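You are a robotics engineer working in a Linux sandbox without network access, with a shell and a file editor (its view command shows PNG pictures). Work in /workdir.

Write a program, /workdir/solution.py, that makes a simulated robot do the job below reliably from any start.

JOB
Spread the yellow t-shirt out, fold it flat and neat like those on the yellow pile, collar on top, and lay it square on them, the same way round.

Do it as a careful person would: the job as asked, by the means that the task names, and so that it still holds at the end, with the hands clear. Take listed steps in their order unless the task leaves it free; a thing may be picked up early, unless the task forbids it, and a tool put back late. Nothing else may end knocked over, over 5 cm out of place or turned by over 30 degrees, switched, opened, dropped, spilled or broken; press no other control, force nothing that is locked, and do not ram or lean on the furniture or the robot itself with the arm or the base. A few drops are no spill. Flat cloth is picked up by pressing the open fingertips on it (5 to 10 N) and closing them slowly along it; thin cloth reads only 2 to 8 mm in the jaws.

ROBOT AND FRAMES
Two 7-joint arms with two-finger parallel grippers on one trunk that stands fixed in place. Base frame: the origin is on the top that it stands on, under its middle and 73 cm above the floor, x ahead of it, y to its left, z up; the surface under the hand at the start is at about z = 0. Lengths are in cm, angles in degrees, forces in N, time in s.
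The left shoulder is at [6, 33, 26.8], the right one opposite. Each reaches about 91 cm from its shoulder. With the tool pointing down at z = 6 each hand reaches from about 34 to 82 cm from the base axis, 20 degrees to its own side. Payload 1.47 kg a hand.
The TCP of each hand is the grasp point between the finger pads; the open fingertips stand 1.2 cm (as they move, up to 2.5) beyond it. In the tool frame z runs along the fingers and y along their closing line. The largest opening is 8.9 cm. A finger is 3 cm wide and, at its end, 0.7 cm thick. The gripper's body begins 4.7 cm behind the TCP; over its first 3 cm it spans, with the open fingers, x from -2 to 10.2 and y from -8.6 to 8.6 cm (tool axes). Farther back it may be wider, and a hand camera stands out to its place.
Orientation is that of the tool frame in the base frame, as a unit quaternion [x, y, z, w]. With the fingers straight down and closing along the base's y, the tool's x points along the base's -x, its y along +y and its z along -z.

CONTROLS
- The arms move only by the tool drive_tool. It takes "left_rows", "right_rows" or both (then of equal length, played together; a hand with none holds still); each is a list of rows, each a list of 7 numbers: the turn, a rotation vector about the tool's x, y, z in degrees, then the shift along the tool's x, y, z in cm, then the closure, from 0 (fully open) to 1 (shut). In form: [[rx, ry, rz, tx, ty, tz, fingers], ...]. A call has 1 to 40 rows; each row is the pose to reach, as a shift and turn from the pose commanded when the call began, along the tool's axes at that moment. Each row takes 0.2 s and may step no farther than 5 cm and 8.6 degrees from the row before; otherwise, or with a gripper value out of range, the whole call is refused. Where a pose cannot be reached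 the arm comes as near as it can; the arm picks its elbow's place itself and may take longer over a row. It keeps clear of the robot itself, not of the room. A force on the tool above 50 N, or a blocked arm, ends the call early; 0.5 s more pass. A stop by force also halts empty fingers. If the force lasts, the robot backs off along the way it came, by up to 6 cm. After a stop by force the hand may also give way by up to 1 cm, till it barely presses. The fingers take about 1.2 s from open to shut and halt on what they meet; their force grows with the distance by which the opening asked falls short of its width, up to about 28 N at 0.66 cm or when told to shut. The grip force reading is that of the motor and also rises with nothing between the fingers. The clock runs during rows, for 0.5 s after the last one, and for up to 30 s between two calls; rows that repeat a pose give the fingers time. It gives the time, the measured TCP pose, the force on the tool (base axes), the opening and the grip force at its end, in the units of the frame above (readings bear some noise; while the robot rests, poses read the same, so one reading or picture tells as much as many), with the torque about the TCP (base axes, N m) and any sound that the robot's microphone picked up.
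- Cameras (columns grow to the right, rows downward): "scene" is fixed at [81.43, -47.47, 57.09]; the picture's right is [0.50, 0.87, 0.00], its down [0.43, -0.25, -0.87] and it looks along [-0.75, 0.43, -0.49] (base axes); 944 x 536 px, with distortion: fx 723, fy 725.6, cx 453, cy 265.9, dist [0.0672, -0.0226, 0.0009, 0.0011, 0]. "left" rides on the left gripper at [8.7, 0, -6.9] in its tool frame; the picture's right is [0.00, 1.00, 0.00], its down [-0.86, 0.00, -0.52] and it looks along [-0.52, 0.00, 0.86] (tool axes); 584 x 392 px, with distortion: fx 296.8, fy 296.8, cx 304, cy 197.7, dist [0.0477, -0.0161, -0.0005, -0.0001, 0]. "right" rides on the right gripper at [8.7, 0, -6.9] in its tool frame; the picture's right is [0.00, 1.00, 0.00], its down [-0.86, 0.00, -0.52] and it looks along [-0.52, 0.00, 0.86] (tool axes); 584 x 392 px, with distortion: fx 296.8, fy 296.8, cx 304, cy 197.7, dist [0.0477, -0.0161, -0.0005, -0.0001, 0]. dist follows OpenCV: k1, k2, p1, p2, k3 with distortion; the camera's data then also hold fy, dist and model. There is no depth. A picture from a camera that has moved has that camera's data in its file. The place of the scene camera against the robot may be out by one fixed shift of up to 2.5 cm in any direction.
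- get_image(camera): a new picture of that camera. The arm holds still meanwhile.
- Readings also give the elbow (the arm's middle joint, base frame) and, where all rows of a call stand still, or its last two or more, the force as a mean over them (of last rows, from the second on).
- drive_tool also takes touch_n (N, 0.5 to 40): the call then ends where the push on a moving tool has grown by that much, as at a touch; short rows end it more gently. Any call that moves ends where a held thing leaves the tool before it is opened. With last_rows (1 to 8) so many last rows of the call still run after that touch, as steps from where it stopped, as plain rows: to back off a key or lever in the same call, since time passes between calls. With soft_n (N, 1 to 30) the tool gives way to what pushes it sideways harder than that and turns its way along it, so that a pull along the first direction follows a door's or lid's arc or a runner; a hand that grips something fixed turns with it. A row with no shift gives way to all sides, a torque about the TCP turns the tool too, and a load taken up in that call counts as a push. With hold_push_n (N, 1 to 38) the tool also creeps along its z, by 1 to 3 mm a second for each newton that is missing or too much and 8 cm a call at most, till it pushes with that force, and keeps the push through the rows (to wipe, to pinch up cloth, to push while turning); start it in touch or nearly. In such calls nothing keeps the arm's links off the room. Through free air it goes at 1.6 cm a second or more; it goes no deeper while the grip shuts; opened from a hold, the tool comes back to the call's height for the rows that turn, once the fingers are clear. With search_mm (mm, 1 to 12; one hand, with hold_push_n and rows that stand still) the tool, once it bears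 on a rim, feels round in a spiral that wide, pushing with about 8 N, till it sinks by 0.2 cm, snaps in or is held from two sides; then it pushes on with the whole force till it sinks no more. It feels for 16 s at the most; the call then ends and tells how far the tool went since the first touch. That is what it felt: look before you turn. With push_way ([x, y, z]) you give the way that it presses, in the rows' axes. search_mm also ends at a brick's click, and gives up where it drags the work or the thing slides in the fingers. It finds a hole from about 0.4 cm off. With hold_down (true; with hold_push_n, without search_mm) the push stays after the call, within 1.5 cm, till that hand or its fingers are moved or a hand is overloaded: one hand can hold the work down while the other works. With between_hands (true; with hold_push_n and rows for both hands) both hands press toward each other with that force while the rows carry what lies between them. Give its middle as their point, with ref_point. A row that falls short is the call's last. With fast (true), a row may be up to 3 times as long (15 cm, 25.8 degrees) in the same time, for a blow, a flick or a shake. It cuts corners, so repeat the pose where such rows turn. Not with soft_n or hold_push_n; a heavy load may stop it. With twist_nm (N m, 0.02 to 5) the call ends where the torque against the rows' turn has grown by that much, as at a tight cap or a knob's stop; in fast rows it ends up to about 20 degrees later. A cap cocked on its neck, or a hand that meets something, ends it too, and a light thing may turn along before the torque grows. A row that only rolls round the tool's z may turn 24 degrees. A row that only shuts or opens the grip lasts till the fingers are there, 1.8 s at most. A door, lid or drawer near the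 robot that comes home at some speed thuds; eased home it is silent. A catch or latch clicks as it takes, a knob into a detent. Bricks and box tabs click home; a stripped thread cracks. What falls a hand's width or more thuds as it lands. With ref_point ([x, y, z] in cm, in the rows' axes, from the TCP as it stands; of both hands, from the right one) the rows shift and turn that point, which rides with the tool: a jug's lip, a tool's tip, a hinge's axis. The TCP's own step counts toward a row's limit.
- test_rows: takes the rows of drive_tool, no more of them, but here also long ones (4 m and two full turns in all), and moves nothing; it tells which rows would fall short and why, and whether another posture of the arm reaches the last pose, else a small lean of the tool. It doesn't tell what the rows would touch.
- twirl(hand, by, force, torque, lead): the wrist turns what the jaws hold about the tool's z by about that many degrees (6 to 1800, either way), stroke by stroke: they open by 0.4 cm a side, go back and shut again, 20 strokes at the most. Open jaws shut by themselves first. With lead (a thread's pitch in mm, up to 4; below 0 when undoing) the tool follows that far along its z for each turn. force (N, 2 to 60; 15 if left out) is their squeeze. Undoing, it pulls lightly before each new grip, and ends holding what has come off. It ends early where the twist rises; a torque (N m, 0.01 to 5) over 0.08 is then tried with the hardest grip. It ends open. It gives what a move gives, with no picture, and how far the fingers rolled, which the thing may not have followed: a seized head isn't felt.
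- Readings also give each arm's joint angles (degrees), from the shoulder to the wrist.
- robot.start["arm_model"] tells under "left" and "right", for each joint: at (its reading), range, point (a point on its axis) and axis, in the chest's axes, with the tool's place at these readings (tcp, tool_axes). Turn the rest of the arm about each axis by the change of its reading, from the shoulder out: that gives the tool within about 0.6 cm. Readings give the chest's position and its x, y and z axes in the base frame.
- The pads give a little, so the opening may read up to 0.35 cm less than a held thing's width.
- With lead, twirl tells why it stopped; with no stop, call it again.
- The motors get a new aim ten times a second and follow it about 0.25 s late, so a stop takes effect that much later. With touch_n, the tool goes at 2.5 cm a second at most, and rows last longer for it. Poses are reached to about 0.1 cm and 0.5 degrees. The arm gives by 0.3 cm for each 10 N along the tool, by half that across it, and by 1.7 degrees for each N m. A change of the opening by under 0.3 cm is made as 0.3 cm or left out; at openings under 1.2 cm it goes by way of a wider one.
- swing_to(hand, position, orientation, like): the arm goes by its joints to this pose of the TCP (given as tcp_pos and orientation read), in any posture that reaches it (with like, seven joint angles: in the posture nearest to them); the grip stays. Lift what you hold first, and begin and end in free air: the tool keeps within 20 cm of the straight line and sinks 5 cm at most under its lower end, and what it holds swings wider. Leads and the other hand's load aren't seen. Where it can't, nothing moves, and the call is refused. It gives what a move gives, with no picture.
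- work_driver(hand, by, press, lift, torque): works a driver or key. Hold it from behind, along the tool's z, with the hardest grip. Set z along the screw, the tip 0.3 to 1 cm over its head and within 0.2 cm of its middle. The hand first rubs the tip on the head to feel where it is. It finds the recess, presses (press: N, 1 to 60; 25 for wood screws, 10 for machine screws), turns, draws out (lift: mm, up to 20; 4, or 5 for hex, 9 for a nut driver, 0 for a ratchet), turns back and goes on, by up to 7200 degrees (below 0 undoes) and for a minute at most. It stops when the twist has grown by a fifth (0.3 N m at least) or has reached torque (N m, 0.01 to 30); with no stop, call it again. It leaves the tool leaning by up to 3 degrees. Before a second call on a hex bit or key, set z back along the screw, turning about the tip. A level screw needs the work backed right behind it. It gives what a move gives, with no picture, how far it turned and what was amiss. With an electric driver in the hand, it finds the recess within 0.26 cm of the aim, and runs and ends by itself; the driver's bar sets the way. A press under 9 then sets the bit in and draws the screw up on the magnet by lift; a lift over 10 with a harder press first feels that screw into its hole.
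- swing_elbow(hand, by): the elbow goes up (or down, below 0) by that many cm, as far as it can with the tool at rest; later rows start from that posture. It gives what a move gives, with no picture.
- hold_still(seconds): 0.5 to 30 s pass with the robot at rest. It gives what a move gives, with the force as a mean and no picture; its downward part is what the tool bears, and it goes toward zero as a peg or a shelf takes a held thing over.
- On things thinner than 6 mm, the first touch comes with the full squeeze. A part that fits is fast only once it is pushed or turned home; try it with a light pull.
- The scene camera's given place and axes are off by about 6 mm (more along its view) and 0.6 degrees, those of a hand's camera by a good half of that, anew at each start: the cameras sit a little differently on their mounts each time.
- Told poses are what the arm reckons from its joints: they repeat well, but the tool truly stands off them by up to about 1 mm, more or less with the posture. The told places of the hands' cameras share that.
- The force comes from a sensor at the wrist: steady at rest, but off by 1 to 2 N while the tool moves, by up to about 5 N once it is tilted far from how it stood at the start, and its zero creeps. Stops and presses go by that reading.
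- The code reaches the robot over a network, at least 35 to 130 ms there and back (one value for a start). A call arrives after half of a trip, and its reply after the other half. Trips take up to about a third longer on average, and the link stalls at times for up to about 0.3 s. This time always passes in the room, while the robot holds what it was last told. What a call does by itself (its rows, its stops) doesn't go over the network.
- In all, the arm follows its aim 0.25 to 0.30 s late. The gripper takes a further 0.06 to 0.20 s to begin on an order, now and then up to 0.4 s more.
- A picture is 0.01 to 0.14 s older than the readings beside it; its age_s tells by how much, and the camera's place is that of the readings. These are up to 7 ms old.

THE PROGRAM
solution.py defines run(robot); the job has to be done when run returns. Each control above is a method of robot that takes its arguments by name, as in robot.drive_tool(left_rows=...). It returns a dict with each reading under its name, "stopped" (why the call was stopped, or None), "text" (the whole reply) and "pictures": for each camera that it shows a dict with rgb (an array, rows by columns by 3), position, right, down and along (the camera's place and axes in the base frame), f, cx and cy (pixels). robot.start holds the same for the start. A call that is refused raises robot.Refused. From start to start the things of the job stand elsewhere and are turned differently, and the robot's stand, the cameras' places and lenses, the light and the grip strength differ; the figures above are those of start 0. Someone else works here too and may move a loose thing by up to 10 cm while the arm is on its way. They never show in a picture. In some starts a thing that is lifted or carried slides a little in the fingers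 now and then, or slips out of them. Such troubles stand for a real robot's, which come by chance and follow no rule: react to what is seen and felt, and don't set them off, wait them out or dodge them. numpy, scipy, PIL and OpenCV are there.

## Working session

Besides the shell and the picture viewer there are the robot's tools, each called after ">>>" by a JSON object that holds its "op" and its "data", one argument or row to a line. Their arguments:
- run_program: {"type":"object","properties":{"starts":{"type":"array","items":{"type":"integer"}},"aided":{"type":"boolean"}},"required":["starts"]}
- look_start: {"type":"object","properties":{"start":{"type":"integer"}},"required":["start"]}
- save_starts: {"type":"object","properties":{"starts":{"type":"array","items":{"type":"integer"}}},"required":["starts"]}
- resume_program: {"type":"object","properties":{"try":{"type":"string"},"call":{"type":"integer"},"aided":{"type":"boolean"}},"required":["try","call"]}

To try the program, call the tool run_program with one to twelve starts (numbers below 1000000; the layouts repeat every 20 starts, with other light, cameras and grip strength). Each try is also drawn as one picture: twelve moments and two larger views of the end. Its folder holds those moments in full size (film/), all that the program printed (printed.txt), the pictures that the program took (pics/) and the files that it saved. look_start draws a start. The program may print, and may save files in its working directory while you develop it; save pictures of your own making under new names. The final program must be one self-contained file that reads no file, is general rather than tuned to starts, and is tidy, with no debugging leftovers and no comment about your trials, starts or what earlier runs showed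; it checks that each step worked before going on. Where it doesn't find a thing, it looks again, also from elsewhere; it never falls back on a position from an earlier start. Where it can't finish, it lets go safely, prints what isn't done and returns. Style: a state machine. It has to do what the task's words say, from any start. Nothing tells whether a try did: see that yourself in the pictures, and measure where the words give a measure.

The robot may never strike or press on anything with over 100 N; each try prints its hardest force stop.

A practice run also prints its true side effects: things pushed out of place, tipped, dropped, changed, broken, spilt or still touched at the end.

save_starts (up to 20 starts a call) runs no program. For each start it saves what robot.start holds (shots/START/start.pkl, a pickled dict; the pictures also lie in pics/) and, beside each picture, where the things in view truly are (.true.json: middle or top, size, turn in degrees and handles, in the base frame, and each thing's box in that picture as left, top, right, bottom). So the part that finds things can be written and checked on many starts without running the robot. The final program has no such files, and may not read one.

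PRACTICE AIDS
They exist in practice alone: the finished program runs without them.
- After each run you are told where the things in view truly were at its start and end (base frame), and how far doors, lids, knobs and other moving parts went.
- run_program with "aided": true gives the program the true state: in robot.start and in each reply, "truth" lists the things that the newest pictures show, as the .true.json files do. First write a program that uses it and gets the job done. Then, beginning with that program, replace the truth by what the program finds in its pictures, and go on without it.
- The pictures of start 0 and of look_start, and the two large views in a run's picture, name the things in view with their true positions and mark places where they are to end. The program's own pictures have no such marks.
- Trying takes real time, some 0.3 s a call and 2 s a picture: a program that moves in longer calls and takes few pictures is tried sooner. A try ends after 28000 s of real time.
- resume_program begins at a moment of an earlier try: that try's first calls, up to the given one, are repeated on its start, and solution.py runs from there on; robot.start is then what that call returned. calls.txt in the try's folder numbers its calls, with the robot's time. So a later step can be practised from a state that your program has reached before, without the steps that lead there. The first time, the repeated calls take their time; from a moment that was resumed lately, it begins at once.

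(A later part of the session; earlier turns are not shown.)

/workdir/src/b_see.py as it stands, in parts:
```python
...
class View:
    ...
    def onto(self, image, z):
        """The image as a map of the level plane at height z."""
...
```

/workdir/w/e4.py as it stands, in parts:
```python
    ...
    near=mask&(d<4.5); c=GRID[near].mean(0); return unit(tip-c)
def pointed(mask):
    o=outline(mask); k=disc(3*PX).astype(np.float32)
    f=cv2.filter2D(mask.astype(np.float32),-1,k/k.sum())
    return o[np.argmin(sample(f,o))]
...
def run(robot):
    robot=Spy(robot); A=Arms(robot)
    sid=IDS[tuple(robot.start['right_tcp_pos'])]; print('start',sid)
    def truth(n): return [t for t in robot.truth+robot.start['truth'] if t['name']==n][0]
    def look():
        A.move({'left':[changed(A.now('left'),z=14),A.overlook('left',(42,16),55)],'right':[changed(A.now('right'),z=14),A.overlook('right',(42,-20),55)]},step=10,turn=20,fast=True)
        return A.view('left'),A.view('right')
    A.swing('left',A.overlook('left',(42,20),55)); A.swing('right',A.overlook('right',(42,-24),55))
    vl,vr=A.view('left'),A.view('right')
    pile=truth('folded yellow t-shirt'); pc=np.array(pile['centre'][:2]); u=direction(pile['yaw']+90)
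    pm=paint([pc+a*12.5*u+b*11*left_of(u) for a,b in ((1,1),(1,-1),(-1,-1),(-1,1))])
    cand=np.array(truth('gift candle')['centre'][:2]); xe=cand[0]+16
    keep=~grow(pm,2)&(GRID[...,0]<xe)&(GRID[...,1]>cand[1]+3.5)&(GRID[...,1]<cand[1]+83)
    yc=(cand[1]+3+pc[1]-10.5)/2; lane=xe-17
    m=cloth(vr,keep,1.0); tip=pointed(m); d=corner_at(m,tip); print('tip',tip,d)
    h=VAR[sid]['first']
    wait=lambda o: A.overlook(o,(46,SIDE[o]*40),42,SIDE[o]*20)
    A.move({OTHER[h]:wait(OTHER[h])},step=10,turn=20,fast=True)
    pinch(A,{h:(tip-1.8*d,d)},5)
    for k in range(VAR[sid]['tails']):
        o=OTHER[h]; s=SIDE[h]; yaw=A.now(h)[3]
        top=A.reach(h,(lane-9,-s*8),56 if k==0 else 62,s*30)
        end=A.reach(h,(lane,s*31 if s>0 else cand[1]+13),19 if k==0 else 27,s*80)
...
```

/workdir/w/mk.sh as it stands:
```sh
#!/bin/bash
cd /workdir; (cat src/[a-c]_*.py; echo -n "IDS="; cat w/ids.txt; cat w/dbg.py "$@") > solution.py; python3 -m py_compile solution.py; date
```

View /workdir/w/m.png

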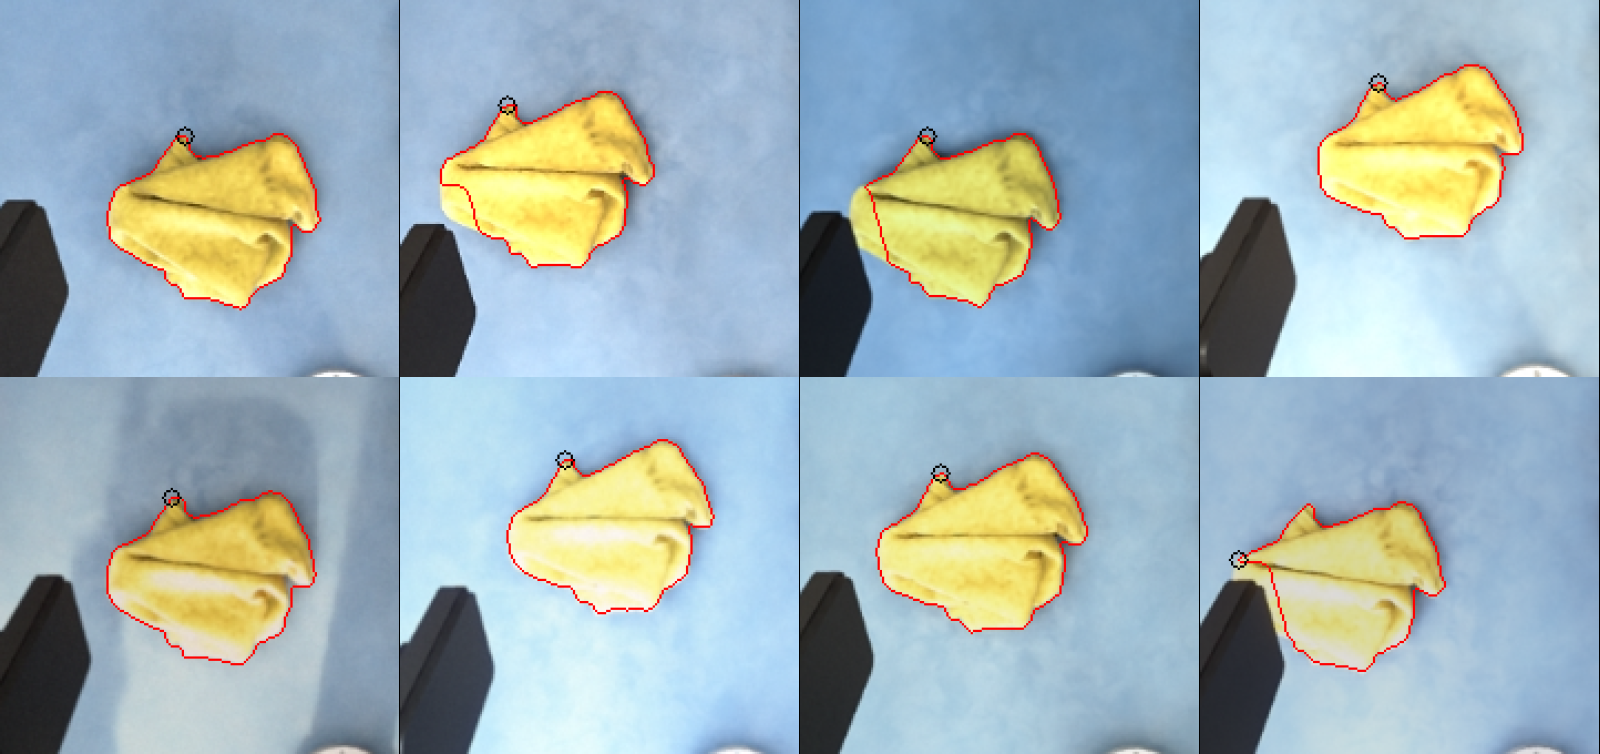

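```bash
cd /workdir/w; python3 - <<'E'
s=open('e4.py').read()
s=s.replace("def pointed(mask):","def pointed(mask,hid):").replace("cv2.filter2D(mask.astype","cv2.filter2D((mask|hid).astype").replace("tip=pointed(m)","tip=pointed(m,~vr.onto(vr.clear,1.0))").replace("(42,-24)","(42,-16)").replace("(42,20)","(42,22)").replace("(42,16)","(44,22)").replace("(42,-20)","(44,-10)")
open('e4.py','w').write(s)
E
./mk.sh w/e4.py; python3 mock.py 0 7 | grep '!!'; rm -f log.txt
```

```text
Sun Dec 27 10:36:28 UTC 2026Traceback (most recent call last):
  File "/workdir/w/mock.py", line 71, in <module>
    for sid in map(int,sys.argv[1:]): G['run'](Mock(sid))
                                      ~~~~~~~~^^^^^^^^^^^
  File "solution.py", line 361, in run
    v=A.view(o); m=cloth(v,keep); ol=outline(m); tip=ol[np.argmax(np.linalg.norm(ol-end[:2],axis=1))]; d=corner_at(m,tip); print('tail',tip,d)
                   ~~~~~^^^^^^^^
  File "solution.py", line 336, in cloth
    return max(blobs(m,10),key=lambda b:area(b&y))
ValueError: max() iterable argument is empty
```

>>> {"op": "run_program", "data": {
  "starts": [0,2,3,5,6,7,11,12],
  "aided": true
}}

```text
start 0: the program ran to its end; ended at 39 s after 21 calls; force stops 0; side effects: none; picture: runs/006_start0/film.png
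truly, at the start (base frame, cm): yellow t-shirt middle [29.6, -20.0, 2.8], its own corners (two of the hem, then the upper outer ends) [[25.3, -22.8, 0.2], [27.6, -17.1, 0.2], [23.9, -14.9, 1.0], [30.8, -26.7, 0.1]], the middle of its top edge [35.6, -18.2, 1.5], 21% lying open; candle tin lid middle [38.0, -44.0, 0.7], turned -90.0 degrees; gift candle tin middle [47.0, -44.0, 2.3], turned -90.0 degrees; gift candle middle [56.0, -44.0, 1.8], turned -90.0 degrees; leaf cloth middle [28.4, -61.2, 2.1], its own corners [[18.5, -60.0, 1.0], [27.3, -57.9, 0.1], [43.9, -54.9, 1.0], [28.4, -72.2, 0.2]], 28% lying open; folded yellow t-shirt middle [30.4, 26.4, 3.1], turned -82.0 degrees; folded yellow t-shirt middle [30.6, 26.1, 1.0], turned -84.0 degrees; pink gift tray middle [58.0, -62.5, 1.5], turned -90.0 degrees
truly, at the end (base frame, cm): yellow t-shirt middle [53.3, -11.4, 0.7], its own corners (two of the hem, then the upper outer ends) [[39.8, 6.3, 0.2], [53.4, 12.2, 0.2], [50.0, -17.0, 0.1], [36.8, -26.5, 0.4]], the middle of its top edge [62.6, -29.6, 0.3], 62% lying open; folded yellow t-shirt middle [30.4, 26.4, 3.1], turned -82.0 degrees; folded yellow t-shirt middle [30.6, 26.1, 1.0], turned -84.0 degrees

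start 2: the program ran to its end; ended at 45 s after 23 calls; force stops 1, the hardest at 50 N; side effects: none; picture: runs/006_start2/film.png
truly, at the start (base frame, cm): yellow t-shirt middle [34.2, -12.3, 2.8], its own corners (two of the hem, then the upper outer ends) [[30.3, -15.7, 0.2], [31.8, -9.7, 0.2], [27.8, -8.0, 1.0], [36.2, -18.9, 0.1]], the middle of its top edge [39.9, -9.8, 1.5], 20% lying open; candle tin lid middle [38.0, -44.0, 0.7], turned -90.0 degrees; gift candle tin middle [47.0, -44.0, 2.3], turned -90.0 degrees; gift candle middle [56.0, -44.0, 1.8], turned -90.0 degrees; folded yellow t-shirt middle [28.5, 24.1, 3.1], turned -69.0 degrees; folded yellow t-shirt middle [28.7, 23.4, 1.0], turned -72.0 degrees
truly, at the end (base frame, cm): yellow t-shirt middle [55.7, -11.1, 1.3], its own corners (two of the hem, then the upper outer ends) [[37.5, -7.1, 1.1], [43.0, -1.3, 1.9], [51.9, -15.4, 0.1], [46.2, -25.4, 0.7]], the middle of its top edge [61.9, -20.4, 1.2], 39% lying open; folded yellow t-shirt middle [28.5, 24.1, 3.1], turned -69.0 degrees

start 3: the program ran to its end; ended at 49 s after 23 calls; force stops 0; side effects: none; picture: runs/006_start3/film.png
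truly, at the start (base frame, cm): yellow t-shirt middle [29.9, -13.6, 2.8], its own corners (two of the hem, then the upper outer ends) [[25.7, -16.5, 0.2], [27.9, -10.7, 0.2], [24.1, -8.6, 1.0], [31.2, -20.3, 0.1]], the middle of its top edge [35.9, -11.8, 1.5], 20% lying open; candle tin lid middle [38.0, -44.0, 0.7], turned -90.0 degrees; gift candle tin middle [47.0, -44.0, 2.3], turned -90.0 degrees; gift candle middle [56.0, -44.0, 1.8], turned -90.0 degrees; leaf cloth middle [28.4, -61.2, 2.1], its own corners [[18.4, -60.0, 1.0], [27.3, -57.9, 0.1], [43.9, -54.9, 1.0], [28.4, -72.2, 0.2]], 28% lying open; folded yellow t-shirt middle [28.8, 19.9, 3.1], turned -94.0 degrees; folded yellow t-shirt middle [28.6, 18.6, 1.0], turned -97.0 degrees; pink gift tray middle [58.0, -62.5, 1.5], turned -90.0 degrees
truly, at the end (base frame, cm): yellow t-shirt middle [49.8, 18.3, 2.0], its own corners (two of the hem, then the upper outer ends) [[35.6, 19.2, 5.8], [39.4, 1.6, 1.1], [42.5, 18.1, 3.9], [41.4, 22.4, 2.3]], the middle of its top edge [55.9, 24.8, 2.8], 28% lying open; folded yellow t-shirt middle [28.8, 19.9, 3.1], turned -94.0 degrees

start 5: the program ran to its end; ended at 73 s after 38 calls; force stops 0; side effects: none; picture: runs/006_start5/film.png
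truly, at the start (base frame, cm): yellow t-shirt middle [36.3, -20.3, 2.8], its own corners (two of the hem, then the upper outer ends) [[32.6, -23.9, 0.2], [33.8, -17.9, 0.2], [29.7, -16.4, 1.0], [38.7, -26.8, 0.1]], the middle of its top edge [41.9, -17.5, 1.5], 20% lying open; candle tin lid middle [38.0, -44.0, 0.7], turned -90.0 degrees; gift candle tin middle [47.0, -44.0, 2.3], turned -90.0 degrees; leaf cloth middle [28.4, -61.2, 2.1], its own corners [[18.5, -60.0, 1.0], [27.3, -57.9, 0.1], [43.9, -54.9, 1.0], [28.4, -72.2, 0.2]], 28% lying open; gift candle middle [56.0, -44.0, 1.8], turned -90.0 degrees; pink gift tray middle [58.0, -62.5, 1.5], turned -90.0 degrees; folded yellow t-shirt middle [29.0, 24.8, 3.1], turned -94.0 degrees; folded yellow t-shirt middle [28.8, 23.6, 1.0], turned -96.0 degrees
truly, at the end (base frame, cm): yellow t-shirt middle [57.3, -11.3, 1.2], its own corners (two of the hem, then the upper outer ends) [[47.8, -10.6, 1.1], [49.6, 11.2, 0.3], [54.5, 4.6, 2.1], [67.0, -36.1, 0.8]], the middle of its top edge [51.9, -17.4, 0.2], 38% lying open; folded yellow t-shirt middle [29.0, 24.8, 3.1], turned -94.0 degrees

start 6: the program ran to its end; ended at 78 s after 42 calls; force stops 0; side effects: none; picture: runs/006_start6/film.png
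truly, at the start (base frame, cm): yellow t-shirt middle [31.6, -18.8, 2.8], its own corners (two of the hem, then the upper outer ends) [[27.5, -21.8, 0.2], [29.5, -16.0, 0.2], [25.7, -14.0, 1.0], [33.1, -25.5, 0.1]], the middle of its top edge [37.6, -16.8, 1.6], 20% lying open; gift candle tin middle [47.0, -44.0, 2.3], turned -90.0 degrees; candle tin lid middle [38.0, -44.0, 0.7], turned -90.0 degrees; gift candle middle [56.0, -44.0, 1.8], turned -90.0 degrees; leaf cloth middle [28.4, -61.2, 2.1], its own corners [[18.4, -60.0, 1.0], [27.3, -57.9, 0.1], [43.9, -54.9, 1.0], [28.4, -72.2, 0.2]], 28% lying open; pink gift tray middle [58.0, -62.5, 1.5], turned -90.0 degrees; folded yellow t-shirt middle [29.6, 24.0, 3.1], turned -101.0 degrees
truly, at the end (base frame, cm): yellow t-shirt middle [51.3, -32.3, 1.6], its own corners (two of the hem, then the upper outer ends) [[51.0, -38.8, 2.5], [36.2, -27.4, 0.1], [34.6, -38.5, 1.0], [62.8, -32.4, 2.5]], the middle of its top edge [54.1, -36.1, 1.4], 34% lying open; folded yellow t-shirt middle [29.6, 24.0, 3.1], turned -101.0 degrees; folded yellow t-shirt middle [29.3, 22.8, 1.0], turned -104.0 degrees

start 7: the program ran to its end; ended at 79 s after 42 calls; force stops 0; side effects: none; picture: runs/006_start7/film.png
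truly, at the start (base frame, cm): yellow t-shirt middle [37.1, -19.4, 2.8], its own corners (two of the hem, then the upper outer ends) [[33.3, -22.9, 0.2], [34.6, -16.9, 0.2], [30.5, -15.4, 1.0], [39.4, -25.9, 0.1]], the middle of its top edge [42.7, -16.7, 1.5], 20% lying open; candle tin lid middle [38.0, -44.0, 0.7], turned -90.0 degrees; leaf cloth middle [28.4, -61.2, 2.1], its own corners [[18.5, -60.0, 1.0], [27.3, -57.9, 0.1], [43.9, -54.9, 1.0], [28.4, -72.2, 0.2]], 28% lying open; gift candle tin middle [47.0, -44.0, 2.3], turned -90.0 degrees; gift candle middle [56.0, -44.0, 1.8], turned -90.0 degrees; pink gift tray middle [58.0, -62.5, 1.5], turned -90.0 degrees; folded yellow t-shirt middle [28.3, 26.4, 3.1], turned -83.0 degrees; folded yellow t-shirt middle [28.5, 26.0, 1.0], turned -86.0 degrees
truly, at the end (base frame, cm): yellow t-shirt middle [42.8, -38.4, 2.1], its own corners (two of the hem, then the upper outer ends) [[35.1, -34.8, 0.1], [31.6, -35.1, 4.7], [65.7, -33.9, 1.7], [42.2, -40.1, 0.1]], the middle of its top edge [43.0, -30.4, 0.2], 29% lying open; folded yellow t-shirt middle [28.3, 26.4, 3.1], turned -83.0 degrees

start 11: the program ran to its end; ended at 58 s after 28 calls; force stops 0; side effects: none; picture: runs/006_start11/film.png
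truly, at the start (base frame, cm): yellow t-shirt middle [35.0, -16.5, 2.8], its own corners (two of the hem, then the upper outer ends) [[31.3, -20.1, 0.2], [32.5, -14.1, 0.2], [28.4, -12.6, 1.0], [37.4, -23.0, 0.1]], the middle of its top edge [40.5, -13.7, 1.5], 20% lying open; gift candle tin middle [47.0, -44.0, 2.3], turned -90.0 degrees; candle tin lid middle [38.0, -44.0, 0.7], turned -90.0 degrees; gift candle middle [56.0, -44.0, 1.8], turned -90.0 degrees; leaf cloth middle [28.4, -61.2, 2.1], its own corners [[18.4, -60.0, 1.0], [27.3, -57.9, 0.1], [43.9, -54.9, 1.0], [28.4, -72.2, 0.2]], 28% lying open; pink gift tray middle [58.0, -62.5, 1.5], turned -90.0 degrees; folded yellow t-shirt middle [28.4, 25.9, 3.1], turned -102.0 degrees
truly, at the end (base frame, cm): yellow t-shirt middle [44.1, -33.4, 1.8], its own corners (two of the hem, then the upper outer ends) [[64.5, -36.9, 1.2], [42.7, -36.1, 4.8], [30.2, -29.4, 0.2], [39.0, -40.6, 0.1]], the middle of its top edge [41.4, -29.4, 0.1], 30% lying open; folded yellow t-shirt middle [28.4, 25.9, 3.1], turned -102.0 degrees

start 12: the program ran to its end; ended at 44 s after 21 calls; force stops 0; side effects: none; picture: runs/006_start12/film.png
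truly, at the start (base frame, cm): yellow t-shirt middle [30.8, -11.5, 2.8], its own corners (two of the hem, then the upper outer ends) [[26.6, -14.4, 0.2], [28.8, -8.6, 0.2], [25.0, -6.5, 1.0], [32.1, -18.2, 0.1]], the middle of its top edge [36.8, -9.6, 1.5], 20% lying open; gift candle tin middle [47.0, -44.0, 2.3], turned -90.0 degrees; gift candle middle [56.0, -44.0, 1.8], turned -90.0 degrees; candle tin lid middle [38.0, -44.0, 0.7], turned -90.0 degrees; pink gift tray middle [58.0, -62.5, 1.5], turned -90.0 degrees; folded yellow t-shirt middle [30.5, 25.4, 3.1], turned -77.0 degrees; leaf cloth middle [28.4, -61.2, 2.1], its own corners [[18.4, -60.0, 1.0], [27.3, -57.9, 0.1], [43.9, -54.9, 1.0], [28.4, -72.2, 0.2]], 28% lying open; folded yellow t-shirt middle [30.7, 25.2, 1.0], turned -80.0 degrees
truly, at the end (base frame, cm): yellow t-shirt middle [57.5, -18.8, 1.0], its own corners (two of the hem, then the upper outer ends) [[62.1, -41.8, 0.7], [51.5, -34.7, 2.0], [47.2, -6.3, 0.9], [43.0, -10.4, 0.7]], the middle of its top edge [64.5, -2.9, 0.2], 46% lying open; folded yellow t-shirt middle [30.5, 25.4, 3.1], turned -77.0 degrees; folded yellow t-shirt middle [30.7, 25.2, 1.0], turned -80.0 degrees
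```

```bash
cd /workdir; ls -la --time-style=full-iso runs/006*/printed.txt | cut -c40-; sed 's/ q3=[-0-9]* q7=[-0-9]*//g' runs/006_start5/log.txt | cut -c1-210; for s in 0 2 3 6 7 11 12; do echo == $s; grep -B1 stretched runs/006_start$s/log.txt | sed 's/ q3=[-0-9]* q7=[-0-9]*//g' | cut -c1-170; done
```

```text
0:37:02.560119160 +0000 runs/006_start0/printed.txt
0:37:28.374016697 +0000 runs/006_start11/printed.txt
0:37:02.211135537 +0000 runs/006_start12/printed.txt
0:37:02.166728446 +0000 runs/006_start2/printed.txt
0:37:05.677885968 +0000 runs/006_start3/printed.txt
0:37:05.185885951 +0000 runs/006_start5/printed.txt
0:37:25.460136267 +0000 runs/006_start6/printed.txt
0:37:00.606358683 +0000 runs/006_start7/printed.txt
start 5
  #1 swing0 t=4.1 R=3 |l [38.05, 21.98, 44.59] F[0.5, -0.9, 0.8] w8.89 |r [36.58, -46.31, 33.16] F[-0.3, 0.3, 0.1] w8.89
  #2 swing0 t=7.0 R=6 |l [38.05, 21.97, 44.59] F[0.5, -0.8, 0.8] w8.89 |r [38.1, -15.95, 44.58] F[0.1, 0.1, 0.0] w8.89
  #3 pic left own [[32.6, -23.9, 0.2], [33.8, -17.9, 0.2], [29.7, -16.4, 1.0], [38.7, -26.8, 0.1]] neck [41.9, -17.5, 1.5] open 0.2 top 7.1
  #4 pic right own [[32.6, -23.9, 0.2], [33.8, -17.9, 0.2], [29.7, -16.4, 1.0], [38.7, -26.8, 0.1]] neck [41.9, -17.5, 1.5] open 0.2 top 7.1
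tip [ 44.75 -14.5 ] [0.96626474 0.25755086]
  #5 drive3 t=8.8 R=12 |l [42.36, 38.67, 31.53] F[0.6, -0.6, 1.3] w8.89 |r [38.08, -15.94, 44.59] F[0.2, -0.2, 0.1] w8.89
  #6 drive4 t=10.4 R=14 |l [42.34, 38.67, 31.53] F[-0.2, -0.6, 0.9] w8.89 |r [42.91, -15.18, 10.94] F[0.4, 0.0, 0.0] w5.0
  #7 drive4 t=11.8 R=21 |l [42.33, 38.66, 31.53] F[-0.1, -0.6, 1.0] w8.89 |r [43.1, -14.87, 2.35] F[-0.5, 0.2, 3.6] w5.0
  #8 drive1 t=17.5 R=77 |l [42.33, 38.66, 31.54] F[-0.1, -0.6, 1.0] w8.89 |r [43.27, -14.93, 2.56] F[1.6, -1.6, 8.4] w0.61
  #9 drive26 t=24.1 R=162 |l [51.41, 3.77, 29.54] F[-0.3, -0.6, 0.6] w8.89 |r [54.89, -30.85, 18.63] F[0.4, 0.2, -0.2] w0.4
  #10 pic left own [[47.0, -19.4, 0.4], [48.4, -7.4, 0.2], [55.2, -28.0, 1.3], [49.9, -32.1, 1.8]] neck [53.7, -28.8, 16.1] open 0.18 top 20.0
tail [ 54.75 -18.25] [0.20464481 0.9788363 ]
  #11 drive4 t=26.4 R=188 |l [54.17, -20.36, 10.95] F[-0.2, 0.0, -0.2] w4.0 |r [54.88, -30.85, 18.67] F[0.2, 0.0, -0.5] w0.4
  #12 drive4 t=27.8 R=207 |l [54.5, -20.8, 2.88] F[-0.3, -0.5, 6.6] w4.07 |r [54.85, -30.82, 18.51] F[0.1, 0.2, -3.8] w0.36
  #13 drive1 t=30.2 R=247 |l [54.59, -20.82, 3.0] F[0.2, -0.6, 7.8] w0.47 |r [54.89, -30.85, 18.59] F[0.2, 0.1, -3.1] w0.36
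  #14 drive3 t=31.1 R=265 |l [54.59, -20.8, 2.98] F[0.0, -0.2, 7.7] w0.47 |r [54.91, -30.24, 17.92] F[-0.1, -1.1, -0.9] w0.36 right hand out of reach, approached as far as the arm can: row 1 (row 1: the arm wou
  #15 drive27 t=33.1 R=294 |l [54.24, -20.56, 9.73] F[0.4, -0.4, -0.3] w0.47 |r [54.92, -30.3, 23.91] F[0.3, -0.1, 0.1] w5.0 left hand out of reach, approached as far as the arm can: row 3 (row 3: the arm is st
  #16 pic right own [[47.0, -19.2, 0.2], [50.1, -9.5, 0.2], [55.2, -26.5, 0.1], [51.5, -34.6, 0.1]] neck [61.7, -32.6, 0.7] open 0.26 top 12.4
tail [ 52.75 -39.75] [ 0.06702259 -0.99775146]
  #17 drive2 t=35.0 R=312 |l [54.25, -20.56, 9.7] F[0.4, -0.3, -0.3] w0.47 |r [52.59, -37.48, 11.0] F[0.5, -0.1, 0.1] w4.0
  #18 drive4 t=36.4 R=327 |l [54.26, -20.53, 9.71] F[0.4, -0.3, -0.3] w0.47 |r [52.82, -37.41, 2.74] F[-0.8, 0.0, 8.3] w4.03
  #19 drive1 t=38.3 R=353 |l [54.25, -20.53, 9.71] F[0.3, -0.4, -0.2] w0.47 |r [52.98, -37.44, 2.88] F[1.6, 0.2, 10.6] w0.72
  #20 drive14 t=41.9 R=411 |l [31.77, 7.95, 42.04] F[0.7, -23.8, -0.9] w0.47 |r [32.09, -28.47, 41.81] F[-0.4, 23.1, 0.5] w0.68
  #21 drive26 t=43.4 R=438 |l [32.17, 10.89, 42.04] F[0.0, 0.1, -0.4] w0.43 |r [32.15, -31.52, 41.78] F[0.1, 0.0, 0.0] w0.0 stopped in row 5 (right hand): the held thing left the tool; the commanded pose is now
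stretched 42.41000471586864
  #22 pic left own [[35.7, 5.7, 15.1], [32.4, 16.9, 25.9], [38.4, 13.7, 24.5], [25.3, 5.8, 8.0]] neck [34.0, -0.2, 21.1] open 0.15 top 42.1
  #23 pic scene own [[34.7, 7.1, 14.7], [31.7, 16.7, 25.8], [35.9, 15.4, 24.5], [26.4, 2.9, 8.4]] neck [34.4, 1.5, 20.6] open 0.15 top 42.1
  #24 drive17 t=48.3 R=482 |l [58.23, 7.23, 3.1] F[0.7, 0.1, 3.0] w3.96 |r [63.92, -33.85, 3.06] F[-0.1, -0.6, 0.4] w4.0
  #25 drive8 t=51.3 R=492 |l [40.19, 21.93, 44.61] F[0.4, -0.7, 0.9] w8.89 |r [40.09, -9.95, 44.45] F[-0.1, -0.1, 0.7] w8.89
  #26 pic left own [[40.5, 6.9, 0.2], [46.5, 15.8, 0.2], [48.2, 11.7, 0.1], [26.9, 3.5, 1.1]] neck [43.8, 1.1, 0.2] open 0.3 top 6.0
  #27 pic right own [[40.5, 6.9, 0.2], [46.5, 15.8, 0.2], [48.2, 11.7, 0.1], [26.9, 3.5, 1.1]] neck [43.8, 1.1, 0.2] open 0.3 top 6.0
  #28 drive5 t=54.3 R=498 |l [48.03, 10.52, 11.15] F[-0.1, -0.1, 0.1] w3.96 |r [27.77, 3.78, 11.09] F[0.2, -0.2, -0.3] w3.96
  #29 drive4 t=55.7 R=506 |l [48.45, 10.65, 2.94] F[1.3, 0.2, 11.7] w4.1 |r [27.95, 3.62, 2.58] F[0.0, -1.1, 5.5] w4.0
  #30 drive1 t=58.5 R=545 |l [48.43, 10.59, 3.13] F[-0.1, 0.4, 15.8] w0.72 |r [28.0, 3.61, 2.63] F[0.0, -1.2, 7.1] w0.36
  #31 drive15 t=62.2 R=604 |l [32.18, 7.21, 45.31] F[0.0, -0.6, 0.0] w0.4 |r [32.36, -28.55, 45.68] F[0.3, 0.5, 0.0] w0.36
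  #32 drive25 t=64.4 R=626 |l [32.13, 10.15, 45.44] F[0.0, -3.9, -0.1] w0.4 |r [32.22, -31.24, 45.65] F[0.3, 3.3, 0.1] w0.36 stopped in row 8 (left hand): the force on the tool changed by as much as was asked; 
stretched 41.39009784960649
  #33 pic left own [[26.8, -3.3, 32.1], [32.8, 16.5, 35.4], [30.3, 10.5, 40.5], [32.1, -30.2, 43.9]] neck [29.2, -12.0, 33.8] open 0.2 top 44.7
  #34 pic scene own [[27.9, -3.3, 31.7], [31.7, 16.5, 35.4], [30.4, 10.5, 40.5], [32.1, -30.2, 43.9]] neck [29.7, -12.0, 33.7] open 0.2 top 44.7
  #35 drive18 t=69.7 R=697 |l [58.36, 6.88, 3.15] F[0.4, -0.6, 0.7] w3.96 |r [63.69, -33.89, 2.96] F[-0.1, 0.4, 0.4] w3.96
  #36 drive8 t=72.7 R=709 |l [40.07, 21.96, 44.49] F[0.4, -0.8, 1.1] w8.89 |r [40.07, -10.14, 44.44] F[0.0, -0.2, 0.2] w8.89
  #37 pic left own [[47.8, -10.6, 1.1], [49.6, 11.2, 0.3], [54.5, 4.6, 2.1], [67.0, -36.1, 0.8]] neck [51.9, -17.4, 0.2] open 0.38 top 3.9
  #38 pic right own [[47.8, -10.6, 1.1], [49.6, 11.2, 0.3], [54.5, 4.6, 2.1], [67.0, -36.1, 0.8]] neck [51.9, -17.4, 0.2] open 0.38 top 3.9
== 0
  #15 drive26 t=30.8 R=287 |l [31.41, 8.57, 41.88] F[-0.1, -14.1, -0.6] w0.35 |r [31.68, -27.55, 41.96] F[0.1, 14.1, -0.3] w0.35 stopped in row 3 (left hand): the force o
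stretched 36.12100912211618
== 2
tail [ 53.   -20.75] [-0.00337551  0.9999943 ]
  #11 drive6 t=24.8 R=184 |l [55.08, -21.78, 13.15] F[-8.8, 34.8, 4.4] w4.05 |r [54.86, -33.5, 17.92] F[8.0, -35.0, -4.9] w0.71 left hand out of reach, approached as far 
--
  #15 drive40 t=32.8 R=295 |l [47.3, -13.72, 19.78] F[0.0, -2.9, 0.5] w0.27 |r [49.49, -32.31, 23.42] F[-0.1, 3.0, -1.0] w0.68 stops so far: 1, the hardest at 50 N stoppe
stretched 18.71855229444842
== 3
tail [58.   17.25] [ 0.2559561  -0.96668841]
  #11 drive4 t=23.7 R=169 |l [55.06, 30.98, 18.97] F[0.1, 0.1, -0.1] w0.64 |r [56.93, 17.82, 12.18] F[0.3, -0.1, 0.2] w4.0 right hand out of reach, approached as far as t
  #12 drive4 t=25.4 R=187 |l [55.07, 30.97, 18.97] F[0.1, 0.1, -0.1] w0.64 |r [57.01, 18.38, 9.24] F[0.4, -0.3, -0.2] w4.0 right hand out of reach, approached as far as t
--
  #15 drive24 t=38.0 R=330 |l [32.0, 18.24, 42.02] F[0.2, -0.1, -0.5] w0.64 |r [32.01, -43.8, 42.01] F[0.2, 0.0, 0.3] w0.0
stretched 62.04000080593164
== 6
tail [ 54.   -20.25] [0.06690908 0.99775908]
  #11 drive4 t=22.1 R=175 |l [53.68, -20.87, 11.98] F[-0.3, 0.0, 0.2] w4.03 |r [54.77, -31.01, 18.1] F[-0.2, -0.1, -0.6] w0.73 left hand out of reach, approached as far a
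  #12 drive4 t=23.1 R=188 |l [53.55, -21.38, 9.01] F[0.1, 0.1, 0.8] w4.03 |r [54.77, -31.02, 18.08] F[-0.1, -0.6, -0.7] w0.73 left hand out of reach, approached as far as
--
  #14 drive3 t=26.0 R=225 |l [53.59, -21.37, 9.0] F[0.0, 0.2, 0.3] w0.0 |r [54.77, -31.02, 18.09] F[0.0, -0.3, -0.8] w0.73 right hand out of reach, approached as far as t
  #15 drive26 t=27.1 R=242 |l [53.44, -21.31, 11.49] F[0.2, 0.0, -0.1] w0.0 |r [54.77, -31.03, 24.1] F[0.5, -0.1, 0.0] w5.04 left hand out of reach, approached as far as 
--
  #21 drive25 t=42.8 R=411 |l [32.08, 20.29, 42.04] F[-0.2, -0.1, -0.2] w0.0 |r [32.03, -41.76, 42.05] F[0.2, -0.3, -0.5] w0.63
stretched 62.050020145041046
--
  #29 pic right own [[51.0, -38.9, 2.4], [36.2, -27.4, 0.1], [34.5, -38.5, 1.0], [61.9, -32.3, 2.7]] neck [54.1, -36.1, 1.4] open 0.33 top 5.5
  #30 drive7 t=55.9 R=506 |l [56.12, -19.57, 19.12] F[0.1, -0.6, -0.2] w4.72 |r [36.12, -34.16, 15.73] F[0.0, 0.0, -0.2] w4.65 left hand out of reach, approached as far a
  #31 drive7 t=57.2 R=509 |l [56.09, -19.64, 19.0] F[0.1, -0.6, 0.0] w3.99 |r [36.01, -34.95, 13.41] F[0.3, -0.2, 0.0] w4.03 left hand out of reach, approached as far as 
--
  #34 drive25 t=68.1 R=525 |l [32.1, 19.28, 45.97] F[-0.2, -0.2, -0.1] w0.0 |r [32.05, -40.81, 46.0] F[0.4, -0.2, -0.4] w0.0
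stretched 60.09002080212654
== 7
  #14 drive3 t=28.7 R=240 |l [54.93, 26.58, 13.65] F[-1.0, 1.4, -0.2] w0.76 |r [57.7, 17.31, 3.0] F[-1.0, -1.1, 7.1] w0.52 left hand out of reach, approached as far as th
  #15 drive27 t=30.1 R=266 |l [54.89, 26.57, 24.06] F[-0.3, -0.1, 0.3] w5.04 |r [57.5, 17.22, 11.16] F[-0.1, -0.1, -0.3] w0.52 right hand out of reach, approached as far 
--
  #21 drive26 t=41.4 R=419 |l [31.51, 8.53, 41.96] F[-0.5, -10.7, -0.9] w0.68 |r [31.79, -27.98, 41.75] F[-0.5, 10.1, 0.1] w0.48 stopped in row 3 (left hand): the force o
stretched 36.511073662657466
--
  #34 drive25 t=68.0 R=628 |l [31.87, 20.45, 45.83] F[-0.4, -0.1, 0.3] w0.0 |r [31.93, -39.67, 45.9] F[-0.2, -0.1, -0.5] w0.32
stretched 60.12002994011231
== 11
  #14 drive3 t=28.3 R=255 |l [54.87, 26.7, 13.83] F[-0.4, 1.0, 0.0] w0.68 |r [57.55, 17.41, 3.05] F[-1.6, -1.1, 8.8] w0.47 left hand out of reach, approached as far as th
  #15 drive27 t=29.8 R=278 |l [54.85, 26.72, 23.95] F[0.1, 0.0, -0.1] w4.99 |r [57.24, 17.18, 12.0] F[-0.2, -0.3, 0.1] w0.4 right hand out of reach, approached as far as 
--
  #22 drive2 t=49.6 R=480 |l [31.96, 21.23, 42.03] F[0.1, -0.1, -0.1] w0.0 |r [32.0, -40.81, 41.98] F[0.1, -0.2, -0.3] w0.37
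stretched 62.040012894905175
== 12
  #15 drive26 t=34.6 R=329 |l [31.74, 8.66, 42.16] F[0.5, -10.6, -0.8] w0.43 |r [31.76, -28.88, 41.88] F[-0.1, 9.8, 0.4] w0.23 stopped in row 4 (right hand): the force on
stretched 37.54000532765013
```

```bash
cd /workdir; ls; ls src w runs; cat src/a_head.py; cat src/b_see.py
```

```text
__pycache__
pics
runs
shots
solution.py
src
start0
w
runs:
002_start0
003_start0
004_start0
004_start1
004_start5
005_start0
005_start11
005_start12
005_start2
005_start3
005_start5
005_start6
005_start7
006_start0
006_start11
006_start12
006_start2
006_start3
006_start5
006_start6
006_start7

src:
a_head.py
b_see.py
c_move.py

w:
L.py
cam.py
dbg.py
e1.py
e2.py
e3.py
e4.py
ids.txt
kin.py
lib0.py
m.png
m2.png
mk.sh
mock.py
mont.py
tools.py
import cv2
import numpy as np
from scipy import ndimage, optimize
from scipy.spatial.transform import Rotation

HANDS = ("left", "right")
OTHER = {"left": "right", "right": "left"}
SIDE = {"left": 1.0, "right": -1.0}
FULL_WIDTH = 8.87


def unit(v):
    v = np.asarray(v, float)
    return v / max(np.linalg.norm(v), 1e-9)


def heading(v):
    return float(np.degrees(np.arctan2(v[1], v[0])))


def direction(degrees):
    return np.array([np.cos(np.radians(degrees)), np.sin(np.radians(degrees))])


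def left_of(v):
    return np.array([-v[1], v[0]])


def near_angle(angle, reference, period=360.0):
    return reference + (angle - reference + period / 2) % period - period / 2


def tip_depth(width):
    """How far the fingertips stand beyond the TCP at an opening."""
    return float(np.sqrt(5.5 ** 2 - (width / 2 - 0.89) ** 2) - 3.0)


# ---------------------------------------------------------------- seeing

PX = 4.0
MAP_X, MAP_Y = (-4.0, 84.0), (-70.0, 60.0)
GRID = np.stack(np.meshgrid(np.arange(MAP_X[1], MAP_X[0], -1 / PX),
                            np.arange(MAP_Y[1], MAP_Y[0], -1 / PX), indexing="ij"), -1)


def to_map(xy):
    xy = np.asarray(xy, float)
    return np.stack([(MAP_Y[1] - xy[..., 1]) * PX, (MAP_X[1] - xy[..., 0]) * PX], -1)


def from_map(uv):
    uv = np.asarray(uv, float)
    return np.stack([MAP_X[1] - uv[..., 1] / PX, MAP_Y[1] - uv[..., 0] / PX], -1)


def sample(field, xy):
    uv = to_map(xy)
    return ndimage.map_coordinates(field, [uv[..., 1], uv[..., 0]], order=1, mode="nearest")


def disc(radius_px):
    size = 2 * int(round(radius_px)) + 1
    return cv2.getStructuringElement(cv2.MORPH_ELLIPSE, (size, size))


def grow(mask, cm):
    operation = cv2.dilate if cm > 0 else cv2.erode
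    return operation(mask.astype(np.uint8), disc(abs(cm) * PX)) > 0


def paint(polygon):
    mask = np.zeros(GRID.shape[:2], np.uint8)
    cv2.fillPoly(mask, [np.round(to_map(polygon) * 16).astype(np.int32)], 1, shift=4)
    return mask > 0


def area(mask):
    return float(np.count_nonzero(mask)) / PX ** 2


def blobs(mask, least=0.0):
    """The connected parts of a mask with at least that area, largest first."""
    labels, count = ndimage.label(mask)
    sizes = np.bincount(labels.ravel(), minlength=count + 1)[1:] / PX ** 2
    return [labels == i + 1 for i in np.argsort(-sizes) if sizes[i] >= least]


def outline(mask):
    contours, _ = cv2.findContours(mask.astype(np.uint8), cv2.RETR_EXTERNAL, cv2.CHAIN_APPROX_NONE)
    return from_map(max(contours, key=cv2.contourArea)[:, 0])


def depth_inside(mask):
    """Signed distance from the mask's edge in cm, positive inside."""
    inside = cv2.distanceTransform(mask.astype(np.uint8), cv2.DIST_L2, 5)
    outside = cv2.distanceTransform((~mask).astype(np.uint8), cv2.DIST_L2, 5)
    return np.where(mask, inside - 0.5, 0.5 - outside) / PX


class View:
    """A hand camera's picture, sorted into cloth, table and the rest."""

    def __init__(self, picture, finger_width=FULL_WIDTH):
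        self.rgb = np.ascontiguousarray(picture["rgb"])
        self.place = np.array(picture["position"], float)
        self.axes = np.array([picture["right"], picture["down"], picture["along"]], float)
        self.focal = np.array([picture["f"], picture.get("fy", picture["f"])], float)
        self.centre = np.array([picture["cx"], picture["cy"]], float)
        self.lens = np.array(picture.get("dist", np.zeros(5)), float)
        self.clear = ~self._fingers(finger_width)
        self._sort_colours()

    def _pixels(self, in_camera):
        flat = in_camera[..., :2] / np.maximum(in_camera[..., 2:], 1e-3)
        x, y = flat[..., 0], flat[..., 1]
        r2 = np.minimum(x * x + y * y, 2.5)
        k1, k2, p1, p2, k3 = self.lens
        gain = 1 + r2 * (k1 + r2 * (k2 + r2 * k3))
        bent = np.stack([x * gain + 2 * p1 * x * y + p2 * (r2 + 2 * x * x),
                         y * gain + 2 * p2 * x * y + p1 * (r2 + 2 * y * y)], -1)
        return bent * self.focal + self.centre

    def project(self, points):
        return self._pixels((np.asarray(points, float) - self.place) @ self.axes.T)

    def _fingers(self, width):
        mask = np.zeros(self.rgb.shape[:2], np.uint8)
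        axes = np.array([[0, 1, 0], [-0.857, 0, -0.516], [-0.516, 0, 0.857]])
        tip = tip_depth(width)
        for side in (-1, 1):
            for reach, z_range in ((1.0, (tip, -2.0)), (1.8, (-2.0, -5.0)), (4.0, (-4.0, -6.0))):
                box = np.array([[x, side * (width / 2 + y), z] for x in (-1.6, 1.6)
                                for y in (-0.1, reach) for z in z_range])
                corners = self._pixels((box - [8.7, 0, -6.9]) @ axes.T)
                cv2.fillConvexPoly(mask, cv2.convexHull(corners.astype(np.int32)), 1)
        return cv2.dilate(mask, disc(5)) > 0

    def _sort_colours(self):
        smooth = cv2.GaussianBlur(self.rgb, (0, 0), 0.8).astype(np.float32)
        r, g, b = smooth[..., 0], smooth[..., 1], smooth[..., 2]
        top = smooth.max(-1) + 12
        warm = (r - b) / top
        self.yellow = ((g - b) > 0.64 * (r - b)) & (g < 1.12 * r + 4) & self.clear & (
            (warm > 0.30) | ((warm > 0.06) & (g > 246)))
        green_share = (g - r) / np.maximum(b - r, 1)
        self.table = (warm < -0.035) & (green_share > 0.3) & (green_share < 1.5) & self.clear
        glare = (smooth.min(-1) > 238) & ~self.yellow & ~self.table & self.clear
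        if glare.any():
            seeds = np.where(self.yellow, 1, np.where(self.table, 2, np.where(glare, 0, 3)))
            rim = (seeds == 3) & (cv2.dilate(glare.astype(np.uint8), disc(2)) > 0) & self.clear
            seeds = cv2.watershed(self.rgb, np.where(rim, 0, seeds).astype(np.int32))
            self.yellow |= glare & (seeds == 1)
            self.table |= glare & (seeds == 2)
        self.red = (r > 1.25 * g) & (warm > 0.3) & self.clear
        self.green = (g > 1.12 * r) & (g > 1.25 * b) & self.clear
        self.violet = (b > 1.25 * g) & (green_share < 0.3) & self.clear
        self.glare = float(np.mean(smooth.min(-1)[self.clear] > 225))

    def onto(self, image, z):
        """The image as a map of the level plane at height z."""
        uv = self.project(np.dstack([GRID, np.full(GRID.shape[:2], z)])).astype(np.float32)
        if image.dtype == bool:
            return cv2.remap(image.astype(np.uint8) * 255, uv[..., 0], uv[..., 1], cv2.INTER_LINEAR) > 127
        return cv2.remap(image, uv[..., 0], uv[..., 1], cv2.INTER_LINEAR)
```

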